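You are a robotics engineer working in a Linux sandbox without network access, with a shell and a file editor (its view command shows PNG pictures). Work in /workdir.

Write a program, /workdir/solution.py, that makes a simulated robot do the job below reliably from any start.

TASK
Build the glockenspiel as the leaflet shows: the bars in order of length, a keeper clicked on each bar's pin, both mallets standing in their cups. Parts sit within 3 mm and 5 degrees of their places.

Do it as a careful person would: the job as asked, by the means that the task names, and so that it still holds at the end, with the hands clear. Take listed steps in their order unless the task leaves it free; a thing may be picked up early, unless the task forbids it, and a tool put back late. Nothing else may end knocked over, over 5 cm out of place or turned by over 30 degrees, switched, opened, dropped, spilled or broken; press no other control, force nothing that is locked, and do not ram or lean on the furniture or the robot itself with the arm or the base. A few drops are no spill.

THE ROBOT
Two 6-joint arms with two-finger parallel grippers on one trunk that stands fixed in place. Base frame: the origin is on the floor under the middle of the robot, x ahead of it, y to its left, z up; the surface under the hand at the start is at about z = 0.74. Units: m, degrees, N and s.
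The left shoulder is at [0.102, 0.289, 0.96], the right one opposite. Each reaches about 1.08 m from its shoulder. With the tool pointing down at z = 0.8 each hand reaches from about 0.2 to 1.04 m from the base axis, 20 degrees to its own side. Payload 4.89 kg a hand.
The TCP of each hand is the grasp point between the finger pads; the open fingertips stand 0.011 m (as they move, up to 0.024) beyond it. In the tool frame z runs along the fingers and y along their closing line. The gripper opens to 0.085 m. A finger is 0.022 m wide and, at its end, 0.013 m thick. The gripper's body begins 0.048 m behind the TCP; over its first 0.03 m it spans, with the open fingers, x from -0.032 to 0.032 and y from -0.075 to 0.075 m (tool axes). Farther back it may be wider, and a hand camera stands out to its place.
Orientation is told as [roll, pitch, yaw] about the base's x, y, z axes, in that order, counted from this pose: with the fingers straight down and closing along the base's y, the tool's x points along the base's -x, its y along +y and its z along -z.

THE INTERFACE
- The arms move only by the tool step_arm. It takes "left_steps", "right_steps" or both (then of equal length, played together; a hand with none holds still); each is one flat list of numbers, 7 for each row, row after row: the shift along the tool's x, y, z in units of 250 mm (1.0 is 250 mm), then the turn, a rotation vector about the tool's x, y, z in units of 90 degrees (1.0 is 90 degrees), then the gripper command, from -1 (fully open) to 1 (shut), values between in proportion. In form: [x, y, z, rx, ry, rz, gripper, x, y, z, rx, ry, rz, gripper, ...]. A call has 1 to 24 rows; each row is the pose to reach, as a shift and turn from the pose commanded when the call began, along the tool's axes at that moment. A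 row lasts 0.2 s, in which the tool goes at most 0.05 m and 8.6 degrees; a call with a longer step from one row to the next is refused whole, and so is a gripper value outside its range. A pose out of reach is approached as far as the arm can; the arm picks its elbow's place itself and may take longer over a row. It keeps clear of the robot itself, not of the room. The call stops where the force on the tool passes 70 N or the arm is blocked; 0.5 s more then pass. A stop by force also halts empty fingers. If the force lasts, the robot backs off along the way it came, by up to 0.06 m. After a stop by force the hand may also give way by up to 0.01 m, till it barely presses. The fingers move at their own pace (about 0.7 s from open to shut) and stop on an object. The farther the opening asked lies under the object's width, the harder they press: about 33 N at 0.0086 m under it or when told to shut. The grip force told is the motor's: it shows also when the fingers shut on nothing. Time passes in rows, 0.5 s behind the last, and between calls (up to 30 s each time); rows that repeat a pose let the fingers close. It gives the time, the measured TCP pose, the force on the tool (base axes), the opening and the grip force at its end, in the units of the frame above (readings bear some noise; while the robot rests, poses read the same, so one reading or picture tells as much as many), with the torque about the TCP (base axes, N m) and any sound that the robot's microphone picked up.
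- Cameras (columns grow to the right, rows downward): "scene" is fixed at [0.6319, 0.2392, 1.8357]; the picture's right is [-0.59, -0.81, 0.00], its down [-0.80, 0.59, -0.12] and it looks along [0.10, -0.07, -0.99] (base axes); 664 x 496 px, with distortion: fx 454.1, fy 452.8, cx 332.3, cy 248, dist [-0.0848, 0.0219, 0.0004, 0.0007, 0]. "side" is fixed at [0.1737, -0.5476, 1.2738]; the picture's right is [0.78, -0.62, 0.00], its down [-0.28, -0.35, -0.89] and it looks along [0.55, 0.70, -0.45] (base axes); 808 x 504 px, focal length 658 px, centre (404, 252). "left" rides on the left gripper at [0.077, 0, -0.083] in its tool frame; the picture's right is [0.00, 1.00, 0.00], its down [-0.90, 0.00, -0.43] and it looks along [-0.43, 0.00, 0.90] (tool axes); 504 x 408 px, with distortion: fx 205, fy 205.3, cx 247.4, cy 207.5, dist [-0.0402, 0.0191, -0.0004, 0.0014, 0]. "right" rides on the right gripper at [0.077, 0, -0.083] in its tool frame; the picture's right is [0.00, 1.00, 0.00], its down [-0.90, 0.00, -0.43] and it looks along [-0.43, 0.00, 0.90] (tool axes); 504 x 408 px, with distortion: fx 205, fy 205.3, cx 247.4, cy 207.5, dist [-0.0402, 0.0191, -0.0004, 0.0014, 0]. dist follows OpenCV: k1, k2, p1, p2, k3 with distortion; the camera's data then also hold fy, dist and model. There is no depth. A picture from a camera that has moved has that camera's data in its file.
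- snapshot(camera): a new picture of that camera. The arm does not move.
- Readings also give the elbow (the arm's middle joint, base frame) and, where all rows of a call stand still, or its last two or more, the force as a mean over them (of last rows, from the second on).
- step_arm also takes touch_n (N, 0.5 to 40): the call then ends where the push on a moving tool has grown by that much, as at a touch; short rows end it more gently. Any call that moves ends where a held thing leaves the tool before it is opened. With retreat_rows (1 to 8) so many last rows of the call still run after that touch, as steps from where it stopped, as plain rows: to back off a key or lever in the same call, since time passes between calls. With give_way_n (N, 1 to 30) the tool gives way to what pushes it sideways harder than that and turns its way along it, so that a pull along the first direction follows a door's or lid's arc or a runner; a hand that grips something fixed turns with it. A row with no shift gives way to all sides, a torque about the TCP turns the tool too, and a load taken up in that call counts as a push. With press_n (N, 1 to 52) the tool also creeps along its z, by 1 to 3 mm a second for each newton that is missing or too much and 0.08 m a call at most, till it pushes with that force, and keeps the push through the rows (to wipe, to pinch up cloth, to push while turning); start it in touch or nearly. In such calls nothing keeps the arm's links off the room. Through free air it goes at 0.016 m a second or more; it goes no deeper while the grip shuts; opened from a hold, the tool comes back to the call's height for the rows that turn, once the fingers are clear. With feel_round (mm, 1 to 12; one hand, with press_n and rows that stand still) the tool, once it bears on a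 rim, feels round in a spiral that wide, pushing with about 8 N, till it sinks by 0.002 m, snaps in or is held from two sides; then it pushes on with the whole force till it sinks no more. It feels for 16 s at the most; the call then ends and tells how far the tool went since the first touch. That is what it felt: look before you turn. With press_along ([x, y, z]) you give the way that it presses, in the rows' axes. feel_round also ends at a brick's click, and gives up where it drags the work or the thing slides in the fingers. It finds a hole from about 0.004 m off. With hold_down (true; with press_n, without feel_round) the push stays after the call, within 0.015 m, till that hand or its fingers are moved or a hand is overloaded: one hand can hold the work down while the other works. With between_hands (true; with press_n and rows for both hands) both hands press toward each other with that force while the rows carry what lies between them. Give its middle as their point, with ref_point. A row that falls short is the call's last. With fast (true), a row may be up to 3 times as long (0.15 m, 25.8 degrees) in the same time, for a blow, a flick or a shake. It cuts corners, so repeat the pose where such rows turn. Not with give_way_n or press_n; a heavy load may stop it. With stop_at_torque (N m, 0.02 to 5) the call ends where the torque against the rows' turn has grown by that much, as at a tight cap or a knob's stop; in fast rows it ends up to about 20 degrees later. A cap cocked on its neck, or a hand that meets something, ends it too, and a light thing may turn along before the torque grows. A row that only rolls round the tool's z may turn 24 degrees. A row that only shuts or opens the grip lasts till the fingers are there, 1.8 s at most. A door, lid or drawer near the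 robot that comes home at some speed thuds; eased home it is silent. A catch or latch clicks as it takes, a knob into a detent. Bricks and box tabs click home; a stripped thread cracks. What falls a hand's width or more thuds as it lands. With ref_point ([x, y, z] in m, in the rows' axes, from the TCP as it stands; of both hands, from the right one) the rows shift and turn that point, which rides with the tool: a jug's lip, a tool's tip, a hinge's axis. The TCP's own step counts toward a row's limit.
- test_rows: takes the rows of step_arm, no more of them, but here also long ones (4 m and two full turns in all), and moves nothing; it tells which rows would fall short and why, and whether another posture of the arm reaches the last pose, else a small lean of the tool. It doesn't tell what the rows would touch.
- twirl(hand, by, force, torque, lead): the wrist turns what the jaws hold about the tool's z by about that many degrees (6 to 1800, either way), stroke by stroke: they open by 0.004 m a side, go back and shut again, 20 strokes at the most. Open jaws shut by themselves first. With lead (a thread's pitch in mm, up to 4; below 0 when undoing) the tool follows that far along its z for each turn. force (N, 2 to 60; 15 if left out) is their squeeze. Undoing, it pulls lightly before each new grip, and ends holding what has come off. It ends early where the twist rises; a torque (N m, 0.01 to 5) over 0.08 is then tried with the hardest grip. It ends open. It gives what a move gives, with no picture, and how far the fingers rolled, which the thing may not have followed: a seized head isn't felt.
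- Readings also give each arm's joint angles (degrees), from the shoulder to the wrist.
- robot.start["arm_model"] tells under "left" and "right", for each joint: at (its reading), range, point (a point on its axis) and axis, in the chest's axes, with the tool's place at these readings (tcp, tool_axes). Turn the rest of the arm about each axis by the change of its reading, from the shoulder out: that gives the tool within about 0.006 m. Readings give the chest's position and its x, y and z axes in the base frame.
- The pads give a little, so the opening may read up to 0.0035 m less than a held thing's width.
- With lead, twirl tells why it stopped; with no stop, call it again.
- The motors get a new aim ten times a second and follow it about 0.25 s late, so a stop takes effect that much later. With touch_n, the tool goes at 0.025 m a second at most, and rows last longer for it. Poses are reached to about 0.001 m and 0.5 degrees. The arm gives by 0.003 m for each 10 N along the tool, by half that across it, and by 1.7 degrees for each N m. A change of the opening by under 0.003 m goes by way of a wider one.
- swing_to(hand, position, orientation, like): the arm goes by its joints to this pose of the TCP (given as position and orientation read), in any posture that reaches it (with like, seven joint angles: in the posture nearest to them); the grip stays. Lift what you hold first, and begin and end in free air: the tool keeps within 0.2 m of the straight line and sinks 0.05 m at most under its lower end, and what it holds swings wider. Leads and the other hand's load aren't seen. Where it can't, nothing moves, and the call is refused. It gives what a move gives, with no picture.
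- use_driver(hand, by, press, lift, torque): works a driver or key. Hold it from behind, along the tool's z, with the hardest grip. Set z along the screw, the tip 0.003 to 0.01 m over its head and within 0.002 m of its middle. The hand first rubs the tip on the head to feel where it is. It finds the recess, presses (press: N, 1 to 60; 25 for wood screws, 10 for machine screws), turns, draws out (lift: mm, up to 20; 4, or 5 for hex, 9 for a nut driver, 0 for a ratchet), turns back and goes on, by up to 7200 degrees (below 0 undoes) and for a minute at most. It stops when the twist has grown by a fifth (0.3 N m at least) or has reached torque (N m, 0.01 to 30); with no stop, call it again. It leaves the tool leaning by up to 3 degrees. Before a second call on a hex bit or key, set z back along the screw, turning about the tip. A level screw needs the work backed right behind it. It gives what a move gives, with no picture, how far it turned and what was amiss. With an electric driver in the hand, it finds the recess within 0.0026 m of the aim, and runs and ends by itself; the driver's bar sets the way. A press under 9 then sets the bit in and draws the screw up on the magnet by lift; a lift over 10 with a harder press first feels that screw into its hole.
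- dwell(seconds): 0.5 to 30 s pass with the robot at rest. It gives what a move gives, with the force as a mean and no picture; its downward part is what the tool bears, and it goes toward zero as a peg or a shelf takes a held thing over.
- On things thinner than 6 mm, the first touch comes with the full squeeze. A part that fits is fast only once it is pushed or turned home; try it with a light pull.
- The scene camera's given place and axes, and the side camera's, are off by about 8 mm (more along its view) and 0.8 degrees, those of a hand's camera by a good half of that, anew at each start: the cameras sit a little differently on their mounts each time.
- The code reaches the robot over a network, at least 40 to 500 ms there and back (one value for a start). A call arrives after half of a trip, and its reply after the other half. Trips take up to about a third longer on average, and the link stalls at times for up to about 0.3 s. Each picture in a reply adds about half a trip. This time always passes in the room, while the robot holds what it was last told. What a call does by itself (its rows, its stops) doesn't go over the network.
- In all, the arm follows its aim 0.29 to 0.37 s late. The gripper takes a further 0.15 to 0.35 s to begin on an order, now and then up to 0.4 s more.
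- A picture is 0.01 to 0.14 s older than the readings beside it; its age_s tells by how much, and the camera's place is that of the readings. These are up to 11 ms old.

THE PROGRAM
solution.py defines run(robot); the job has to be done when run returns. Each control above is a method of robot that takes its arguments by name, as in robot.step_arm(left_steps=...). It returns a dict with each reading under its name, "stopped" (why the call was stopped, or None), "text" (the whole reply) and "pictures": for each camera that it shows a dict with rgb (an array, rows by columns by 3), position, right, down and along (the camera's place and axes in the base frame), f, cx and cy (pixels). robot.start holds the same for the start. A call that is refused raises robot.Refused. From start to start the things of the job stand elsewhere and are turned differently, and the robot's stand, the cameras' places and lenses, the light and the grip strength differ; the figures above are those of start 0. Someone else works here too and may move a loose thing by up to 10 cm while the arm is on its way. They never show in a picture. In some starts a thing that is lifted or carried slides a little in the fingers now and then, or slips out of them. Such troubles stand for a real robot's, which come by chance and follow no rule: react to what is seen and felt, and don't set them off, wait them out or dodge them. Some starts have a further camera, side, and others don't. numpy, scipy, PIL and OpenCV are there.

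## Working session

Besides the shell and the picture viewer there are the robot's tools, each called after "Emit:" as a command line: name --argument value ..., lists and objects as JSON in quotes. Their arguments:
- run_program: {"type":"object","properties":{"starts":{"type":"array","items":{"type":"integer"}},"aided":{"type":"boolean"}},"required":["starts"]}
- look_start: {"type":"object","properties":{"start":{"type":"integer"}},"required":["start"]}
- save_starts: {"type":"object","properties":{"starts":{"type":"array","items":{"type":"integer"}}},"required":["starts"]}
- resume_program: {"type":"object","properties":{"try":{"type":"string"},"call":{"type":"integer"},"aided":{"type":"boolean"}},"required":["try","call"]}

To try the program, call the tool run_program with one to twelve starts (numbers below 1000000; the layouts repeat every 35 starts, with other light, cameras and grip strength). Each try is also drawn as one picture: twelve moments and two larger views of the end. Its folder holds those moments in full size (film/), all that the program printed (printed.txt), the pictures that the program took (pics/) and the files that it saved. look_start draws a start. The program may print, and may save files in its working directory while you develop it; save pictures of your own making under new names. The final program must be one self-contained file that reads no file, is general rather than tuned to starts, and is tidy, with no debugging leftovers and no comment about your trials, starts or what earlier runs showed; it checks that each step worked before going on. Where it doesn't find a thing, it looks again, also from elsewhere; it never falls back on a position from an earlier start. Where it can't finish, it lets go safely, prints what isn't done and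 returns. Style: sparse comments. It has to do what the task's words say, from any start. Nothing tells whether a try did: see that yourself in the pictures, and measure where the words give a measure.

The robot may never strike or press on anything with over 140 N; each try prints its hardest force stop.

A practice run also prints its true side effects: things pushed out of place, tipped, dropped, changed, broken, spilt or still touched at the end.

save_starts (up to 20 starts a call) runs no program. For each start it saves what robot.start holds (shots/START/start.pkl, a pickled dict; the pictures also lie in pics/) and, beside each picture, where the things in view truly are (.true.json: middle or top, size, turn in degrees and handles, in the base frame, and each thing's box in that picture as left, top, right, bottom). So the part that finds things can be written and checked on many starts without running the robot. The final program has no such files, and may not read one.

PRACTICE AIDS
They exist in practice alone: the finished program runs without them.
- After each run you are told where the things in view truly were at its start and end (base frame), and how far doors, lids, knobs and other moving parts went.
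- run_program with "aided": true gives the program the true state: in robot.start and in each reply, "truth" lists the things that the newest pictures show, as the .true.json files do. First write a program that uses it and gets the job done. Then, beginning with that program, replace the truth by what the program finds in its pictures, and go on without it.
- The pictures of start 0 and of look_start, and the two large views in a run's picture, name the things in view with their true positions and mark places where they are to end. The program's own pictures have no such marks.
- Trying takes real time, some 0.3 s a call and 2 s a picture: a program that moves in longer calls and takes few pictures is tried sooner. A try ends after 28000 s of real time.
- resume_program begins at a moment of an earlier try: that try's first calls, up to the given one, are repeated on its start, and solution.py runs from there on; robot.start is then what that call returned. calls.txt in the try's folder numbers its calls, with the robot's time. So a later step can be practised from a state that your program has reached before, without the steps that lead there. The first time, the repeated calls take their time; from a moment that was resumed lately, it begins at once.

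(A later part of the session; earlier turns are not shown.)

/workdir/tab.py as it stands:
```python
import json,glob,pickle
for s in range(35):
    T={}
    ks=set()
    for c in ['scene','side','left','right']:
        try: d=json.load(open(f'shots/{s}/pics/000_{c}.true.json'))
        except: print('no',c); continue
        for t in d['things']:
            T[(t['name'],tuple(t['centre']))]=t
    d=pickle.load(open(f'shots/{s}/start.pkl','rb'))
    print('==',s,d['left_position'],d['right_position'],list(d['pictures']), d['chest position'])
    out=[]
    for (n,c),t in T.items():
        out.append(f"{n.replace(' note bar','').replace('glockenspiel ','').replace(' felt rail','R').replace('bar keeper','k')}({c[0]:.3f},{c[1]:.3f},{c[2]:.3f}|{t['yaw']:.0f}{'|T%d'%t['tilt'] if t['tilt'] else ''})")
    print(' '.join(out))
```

View /workdir/my/a.png

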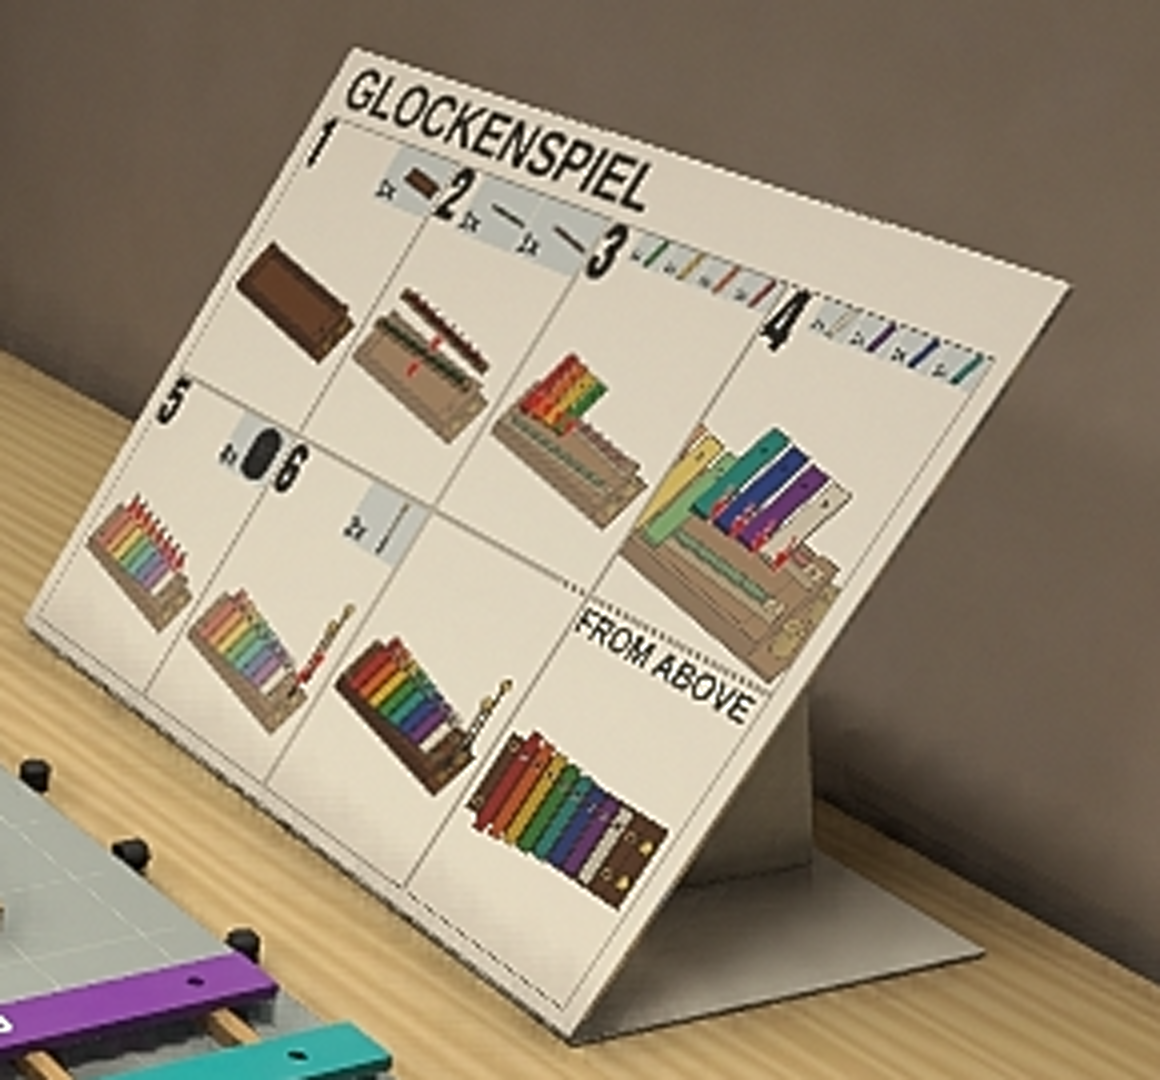

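View /workdir/my/b.png

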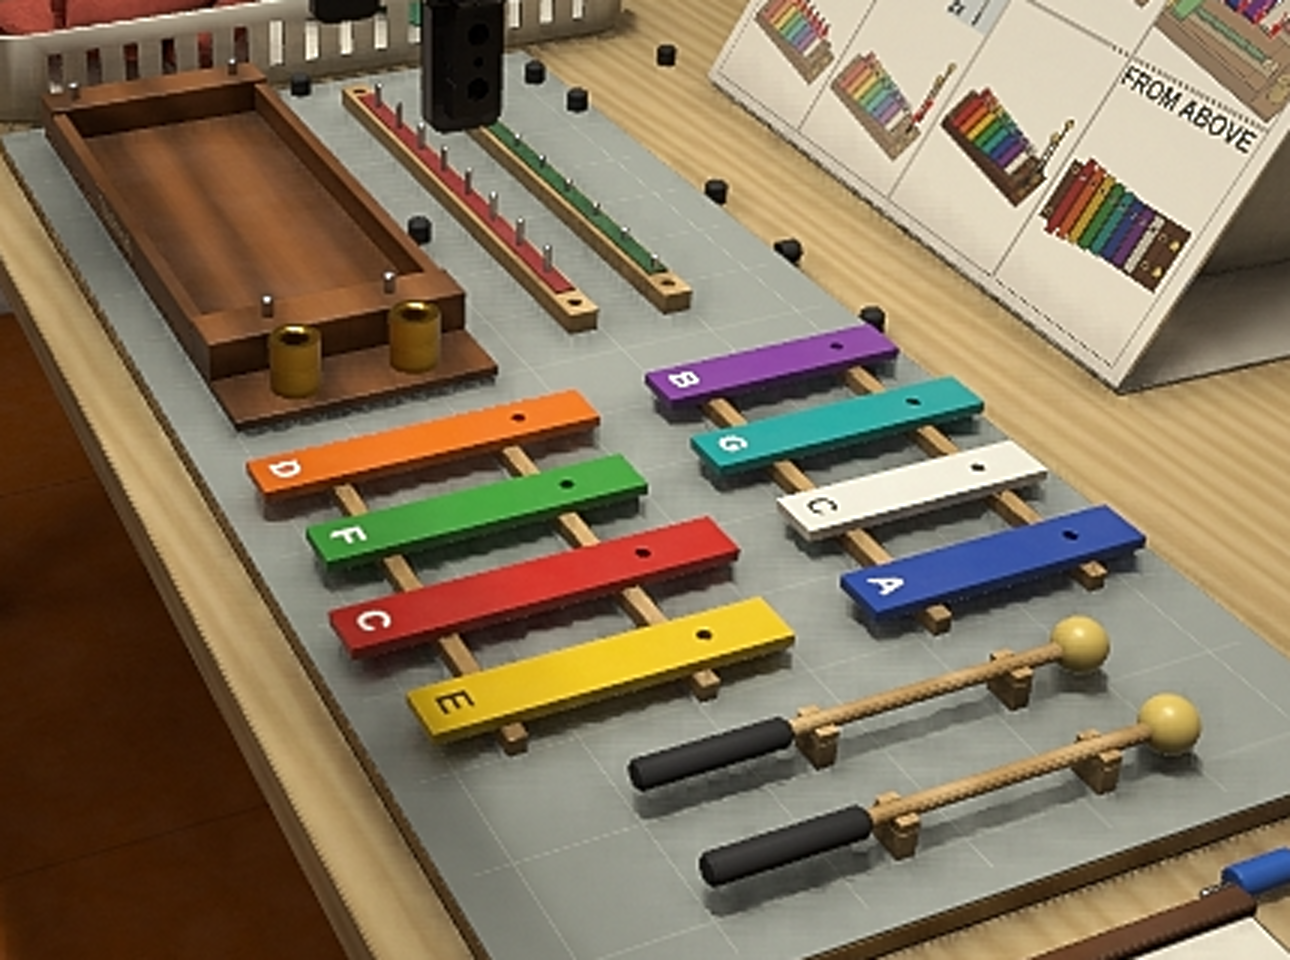

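```bash
cd /workdir; python3 tab.py | tail -30 | sed -E 's/(orange|yellow|green|teal|blue|purple|white)\(([0-9.,-]*),0.764\|-90\) //g' | cut -c1-500; python3 - <<'E'
import cv2,numpy as np
ims=[cv2.imread(f'/workdir/shots/{s}/pics/000_scene.png') for s in range(35)]
print({i.shape for i in ims})
for k in range(0,35,6):
    L=[cv2.resize(i,(664,496)) for i in ims[k:k+6]]
    while len(L)<6: L.append(L[0]*0)
    cv2.imwrite(f'/workdir/my/sc{k//6}.png',np.vstack([np.hstack(L[:3]),np.hstack(L[3:])]))
E
```

```text
== 20 [0.6793, 0.3158, 1.0583] [0.5434, -0.1369, 1.1033] ['scene', 'right', 'left', 'side'] [0.0001, -0.0, 0.9601]
frame(0.655,0.271,0.772|-90) redR(0.780,0.275,0.767|-90) greenR(0.833,0.275,0.762|-90) red(0.660,-0.079,0.764|-90) mallet(0.741,-0.197,0.767|-90|T90) mallet(0.741,-0.247,0.767|-90|T90) k(0.957,0.411,0.746|45) k(0.912,0.463,0.758|159) k(0.936,0.258,0.746|-35)
== 21 [0.4755, 0.4085, 1.007] [0.4718, -0.0489, 1.1037] ['scene', 'right', 'left', 'side'] [0.0001, -0.0001, 0.9602]
frame(0.655,0.371,0.772|-90) redR(0.780,0.375,0.767|-90) greenR(0.852,0.338,0.762|-89) red(0.660,0.021,0.764|-90) mallet(0.741,-0.097,0.767|-90|T90) mallet(0.741,-0.147,0.767|-90|T90) k(0.987,0.492,0.746|-125) k(0.927,0.565,0.746|-155) k(0.912,0.185,0.758|-48)
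== 22 [0.5301, 0.337, 1.0796] [0.5455, -0.1286, 1.0821] ['scene', 'right', 'left', 'side'] [-0.0001, 0.0, 0.9599]
frame(0.655,0.271,0.772|-90) redR(0.780,0.275,0.767|-90) greenR(0.833,0.275,0.762|-90) red(0.660,-0.079,0.764|-90) mallet(0.741,-0.197,0.767|-90|T90) mallet(0.741,-0.247,0.767|-90|T90) k(0.979,0.397,0.746|-116) k(0.987,0.435,0.746|174) k(0.879,0.391,0.758|-69)
== 23 [0.5245, 0.3021, 1.0608] [0.6329, -0.1989, 1.0614] ['scene', 'right', 'left', 'side'] [0.0, 0.0, 0.96]
frame(0.655,0.271,0.772|-90) redR(0.780,0.275,0.767|-90) greenR(0.833,0.275,0.762|-90) red(0.660,-0.079,0.764|-90) mallet(0.741,-0.197,0.767|-90|T90) mallet(0.741,-0.247,0.767|-90|T90) k(0.826,0.467,0.758|168) k(0.744,0.389,0.758|118) k(0.929,0.157,0.746|3)
== 24 [0.5185, 0.3321, 1.0354] [0.6075, -0.2062, 1.0726] ['scene', 'right', 'left', 'side'] [-0.0001, 0.0001, 0.96]
frame(0.705,0.271,0.772|-90) redR(0.836,0.326,0.767|-84) greenR(0.883,0.275,0.762|-90) red(0.710,-0.079,0.764|-90) mallet(0.791,-0.197,0.767|-90|T90) mallet(0.791,-0.247,0.767|-90|T90) k(1.002,0.322,0.746|105) k(0.958,0.264,0.758|-69) k(0.917,0.086,0.758|-11)
== 25 [0.54, 0.3575, 1.0181] [0.5455, -0.1283, 1.071] ['scene', 'right', 'left', 'side'] [-0.0, -0.0002, 0.9599]
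frame(0.655,0.271,0.772|-90) redR(0.780,0.275,0.767|-90) greenR(0.833,0.275,0.762|-90) red(0.660,-0.079,0.764|-90) mallet(0.741,-0.197,0.767|-90|T90) mallet(0.741,-0.247,0.767|-90|T90) k(0.905,0.125,0.758|-9) k(0.930,0.424,0.746|-118) k(0.967,0.351,0.746|130)
== 26 [0.5293, 0.3337, 1.0138] [0.5683, -0.1795, 1.0777] ['scene', 'right', 'left', 'side'] [-0.0, 0.0001, 0.96]
frame(0.655,0.221,0.772|-90) redR(0.780,0.225,0.767|-90) greenR(0.842,0.274,0.762|-93) red(0.660,-0.129,0.764|-90) mallet(0.741,-0.247,0.767|-90|T90) mallet(0.741,-0.297,0.767|-90|T90) k(0.930,0.181,0.746|10) k(0.925,0.360,0.746|82|T86) k(0.751,0.274,0.758|180)
== 27 [0.5724, 0.2457, 1.0722] [0.5688, -0.1995, 1.0208] ['scene', 'right', 'left', 'side'] [0.0, 0.0001, 0.9598]
frame(0.655,0.271,0.772|-90) redR(0.780,0.275,0.767|-90) greenR(0.833,0.275,0.762|-90) red(0.660,-0.079,0.764|-90) mallet(0.741,-0.197,0.767|-90|T90) mallet(0.741,-0.247,0.767|-90|T90) k(0.959,0.344,0.748|-95|T135) k(0.748,0.273,0.758|-167) k(0.752,0.445,0.758|84)
== 28 [0.6038, 0.2139, 1.0262] [0.5761, -0.1797, 1.0371] ['scene', 'right', 'left', 'side'] [0.0001, -0.0002, 0.96]
frame(0.641,0.243,0.772|-95) redR(0.780,0.225,0.767|-90) greenR(0.833,0.225,0.762|-90) red(0.660,-0.129,0.764|-90) mallet(0.741,-0.247,0.767|-90|T90) mallet(0.741,-0.297,0.767|-90|T90) k(0.863,0.366,0.758|160) k(1.006,0.320,0.746|-15) k(0.837,0.410,0.758|3)
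== 29 [0.6163, 0.4532, 1.0349] [0.532, -0.1764, 1.0152] ['scene', 'right', 'left', 'side'] [-0.0002, -0.0001, 0.9601]
frame(0.655,0.321,0.772|-90) redR(0.780,0.325,0.767|-90) greenR(0.833,0.325,0.762|-90) red(0.660,-0.029,0.764|-90) mallet(0.741,-0.147,0.767|-90|T90) mallet(0.741,-0.197,0.767|-90|T90) k(0.886,0.246,0.758|-91) k(0.964,0.399,0.746|-40) k(0.744,0.269,0.758|-66)
== 30 [0.6324, 0.3685, 1.0633] [0.5521, -0.0966, 1.0887] ['scene', 'right', 'left', 'side'] [0.0, -0.0001, 0.96]
frame(0.655,0.321,0.772|-90) redR(0.780,0.325,0.767|-90) greenR(0.833,0.325,0.762|-90) red(0.660,-0.029,0.764|-90) mallet(0.741,-0.147,0.767|-90|T90) mallet(0.741,-0.197,0.767|-90|T90) k(0.860,0.516,0.758|20) k(0.927,0.513,0.746|-144) k(0.937,0.119,0.746|-100)
== 31 [0.4721, 0.3751, 1.0994] [0.5513, -0.0995, 1.0781] ['scene', 'right', 'left', 'side'] [0.0001, -0.0001, 0.9601]
frame(0.655,0.371,0.772|-90) redR(0.780,0.375,0.767|-90) greenR(0.833,0.375,0.762|-90) red(0.660,0.021,0.764|-90) mallet(0.741,-0.097,0.767|-90|T90) mallet(0.741,-0.147,0.767|-90|T90) k(0.927,0.544,0.746|54) k(0.938,0.240,0.746|-84) k(0.751,0.361,0.758|4)
== 32 [0.5347, 0.3145, 1.0071] [0.6178, -0.19, 1.0757] ['scene', 'right', 'left', 'side'] [0.0, -0.0, 0.9599]
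frame(0.655,0.171,0.772|-90) redR(0.780,0.175,0.767|-90) greenR(0.833,0.175,0.762|-90) red(0.660,-0.179,0.764|-90) mallet(0.741,-0.297,0.767|-90|T90) mallet(0.741,-0.347,0.767|-90|T90) k(0.927,0.234,0.746|-78|T86) k(0.744,0.283,0.758|136) k(0.936,-0.013,0.746|91)
== 33 [0.5413, 0.4439, 1.0292] [0.5496, -0.1103, 1.0635] ['scene', 'right', 'left', 'side'] [-0.0, 0.0, 0.9598]
frame(0.705,0.321,0.772|-90) redR(0.830,0.325,0.767|-90) greenR(0.883,0.325,0.762|-90) red(0.710,-0.029,0.764|-90) mallet(0.791,-0.147,0.767|-90|T90) mallet(0.791,-0.197,0.767|-90|T90) k(0.850,0.513,0.758|61) k(0.987,0.310,0.746|-179) k(1.003,0.500,0.746|12)
== 34 [0.5075, 0.3782, 1.1036] [0.5521, -0.0957, 1.087] ['scene', 'right', 'left', 'side'] [-0.0001, 0.0, 0.96]
frame(0.705,0.371,0.772|-90) redR(0.830,0.375,0.767|-90) greenR(0.883,0.375,0.762|-90) red(0.710,0.021,0.764|-90) mallet(0.791,-0.097,0.767|-90|T90) mallet(0.791,-0.147,0.767|-90|T90) k(0.796,0.333,0.758|-101) k(1.047,0.474,0.746|121) k(0.938,0.213,0.758|80)
{(496, 664, 3)}
```

View /workdir/my/sc0.png

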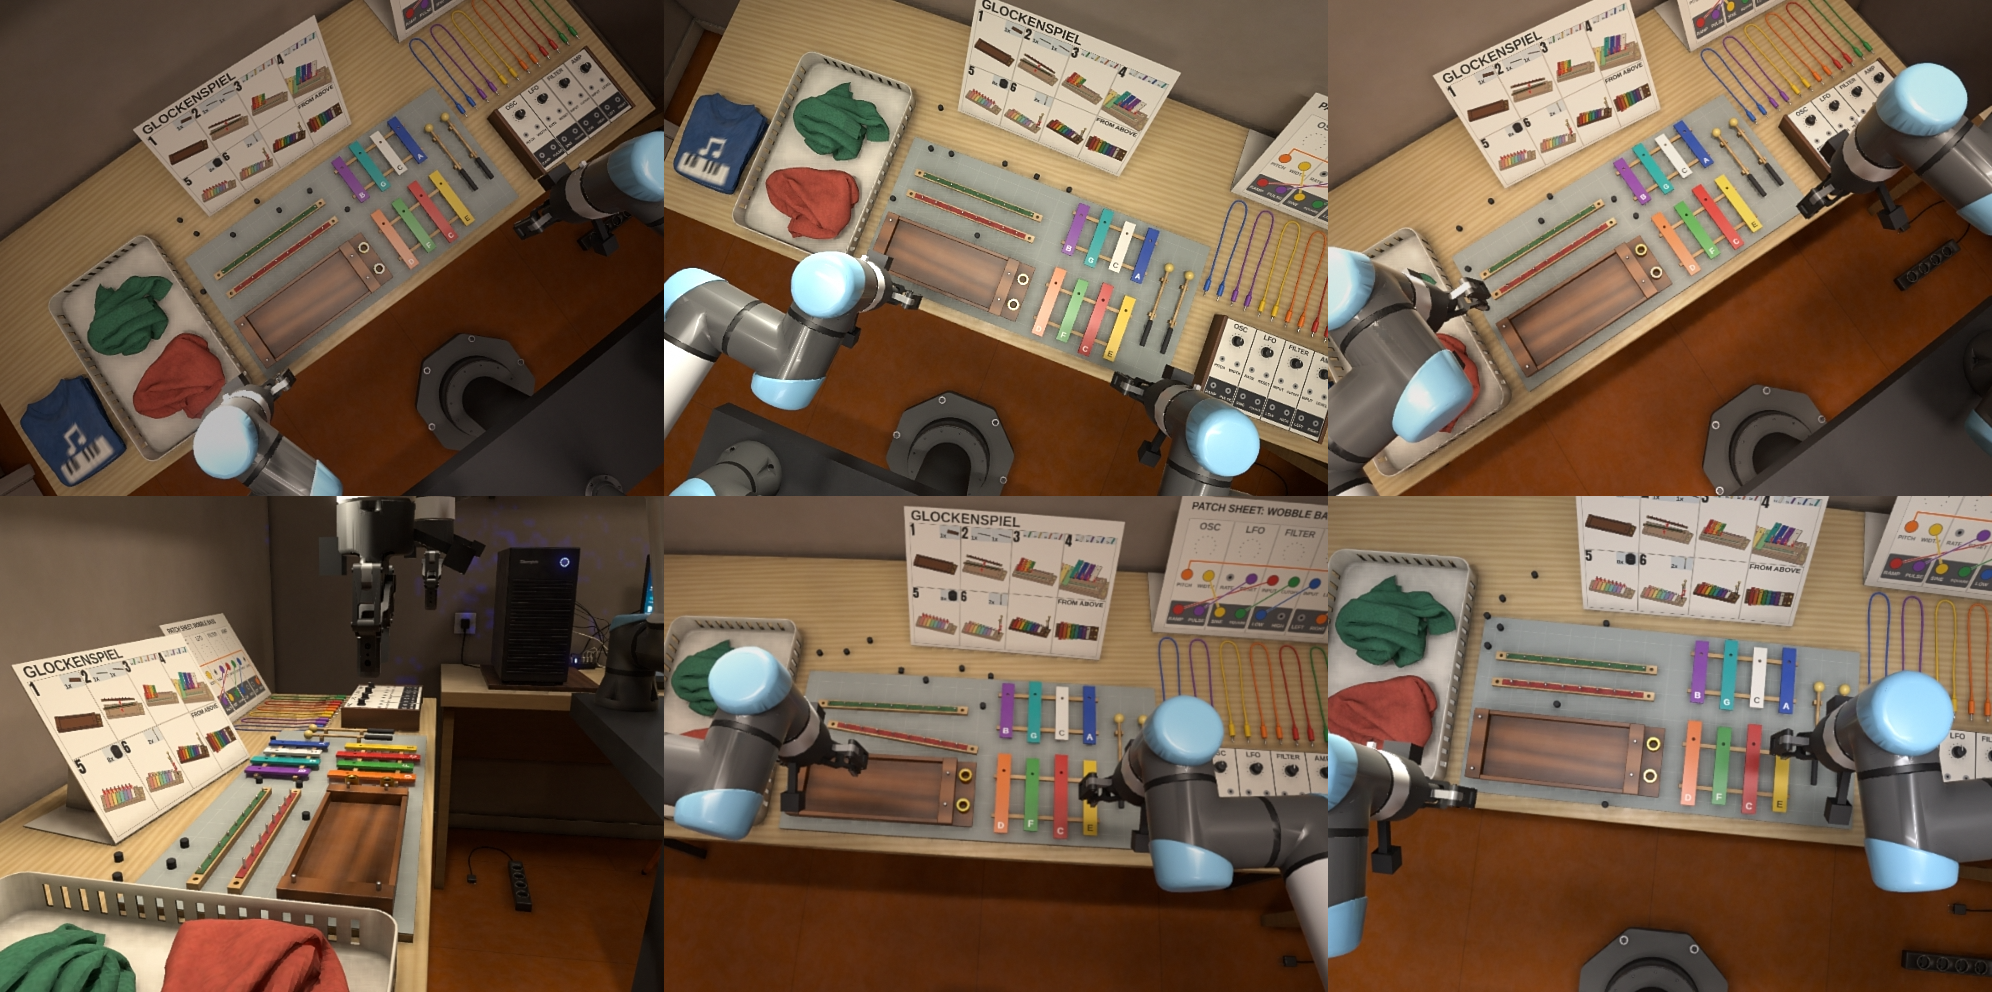

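```bash
cd /workdir; cat > geo.py <<'E'
import numpy as np, cv2, pickle, json
def project(c,P):
    P=np.asarray(P,float); d=P-np.asarray(c['position'])
    z=d@np.asarray(c['along']); x=d@np.asarray(c['right'])/z; y=d@np.asarray(c['down'])/z
    k=c.get('dist',None)
    if k is not None:
        k1,k2,p1,p2,k3=k; r2=x*x+y*y; g=1+r2*(k1+r2*(k2+r2*k3))
        x,y=x*g+2*p1*x*y+p2*(r2+2*x*x), y*g+p1*(r2+2*y*y)+2*p2*x*y
    return np.stack([c['cx']+c['f']*x, c['cy']+c.get('fy',c['f'])*y],-1)
def ortho(c,x0,x1,y0,y1,z,res):
    xs=np.arange(x1,x0,-res); ys=np.arange(y1,y0,-res)
    X,Y=np.meshgrid(xs,ys,indexing='ij')
    uv=project(c,np.stack([X,Y,X*0+z],-1)).astype(np.float32)
    return cv2.remap(c['rgb'],uv[...,0],uv[...,1],cv2.INTER_CUBIC)
def truth(s):
    T={}
    for c in ['scene','side','left','right']:
        for t in json.load(open(f'/workdir/shots/{s}/pics/000_{c}.true.json'))['things']:
            T[(t['name'],tuple(t['centre']))]=t
    return list(T.values())
E
python3 - <<'E'
from geo import *
L=[]
for s in range(35):
    d=pickle.load(open(f'shots/{s}/start.pkl','rb'))
    T=truth(s); b=[t for t in T if t['name']=='red note bar'][0]['centre']
    ox,oy=b[0]-0.66,b[1]+0.079
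    cams=[c for c in (d['pictures']['scene'],d['pictures']['side'])]
    c=min(cams,key=lambda c:c['along'][2])
    o=ortho(c,0.52+ox,1.08+ox,-0.32+oy,0.58+oy,0.755,0.0014)
    o=cv2.cvtColor(o,cv2.COLOR_RGB2BGR); cv2.putText(o,str(s),(5,25),0,0.9,(0,255,255),2)
    L.append(o[:400,:642])
L.append(L[0]*0)
for k in range(3):
    cv2.imwrite(f'my/or{k}.png',np.vstack([np.hstack(L[k*12+3*r:k*12+3*r+3]) for r in range(4)]))
E
```

```text
(no output)
```

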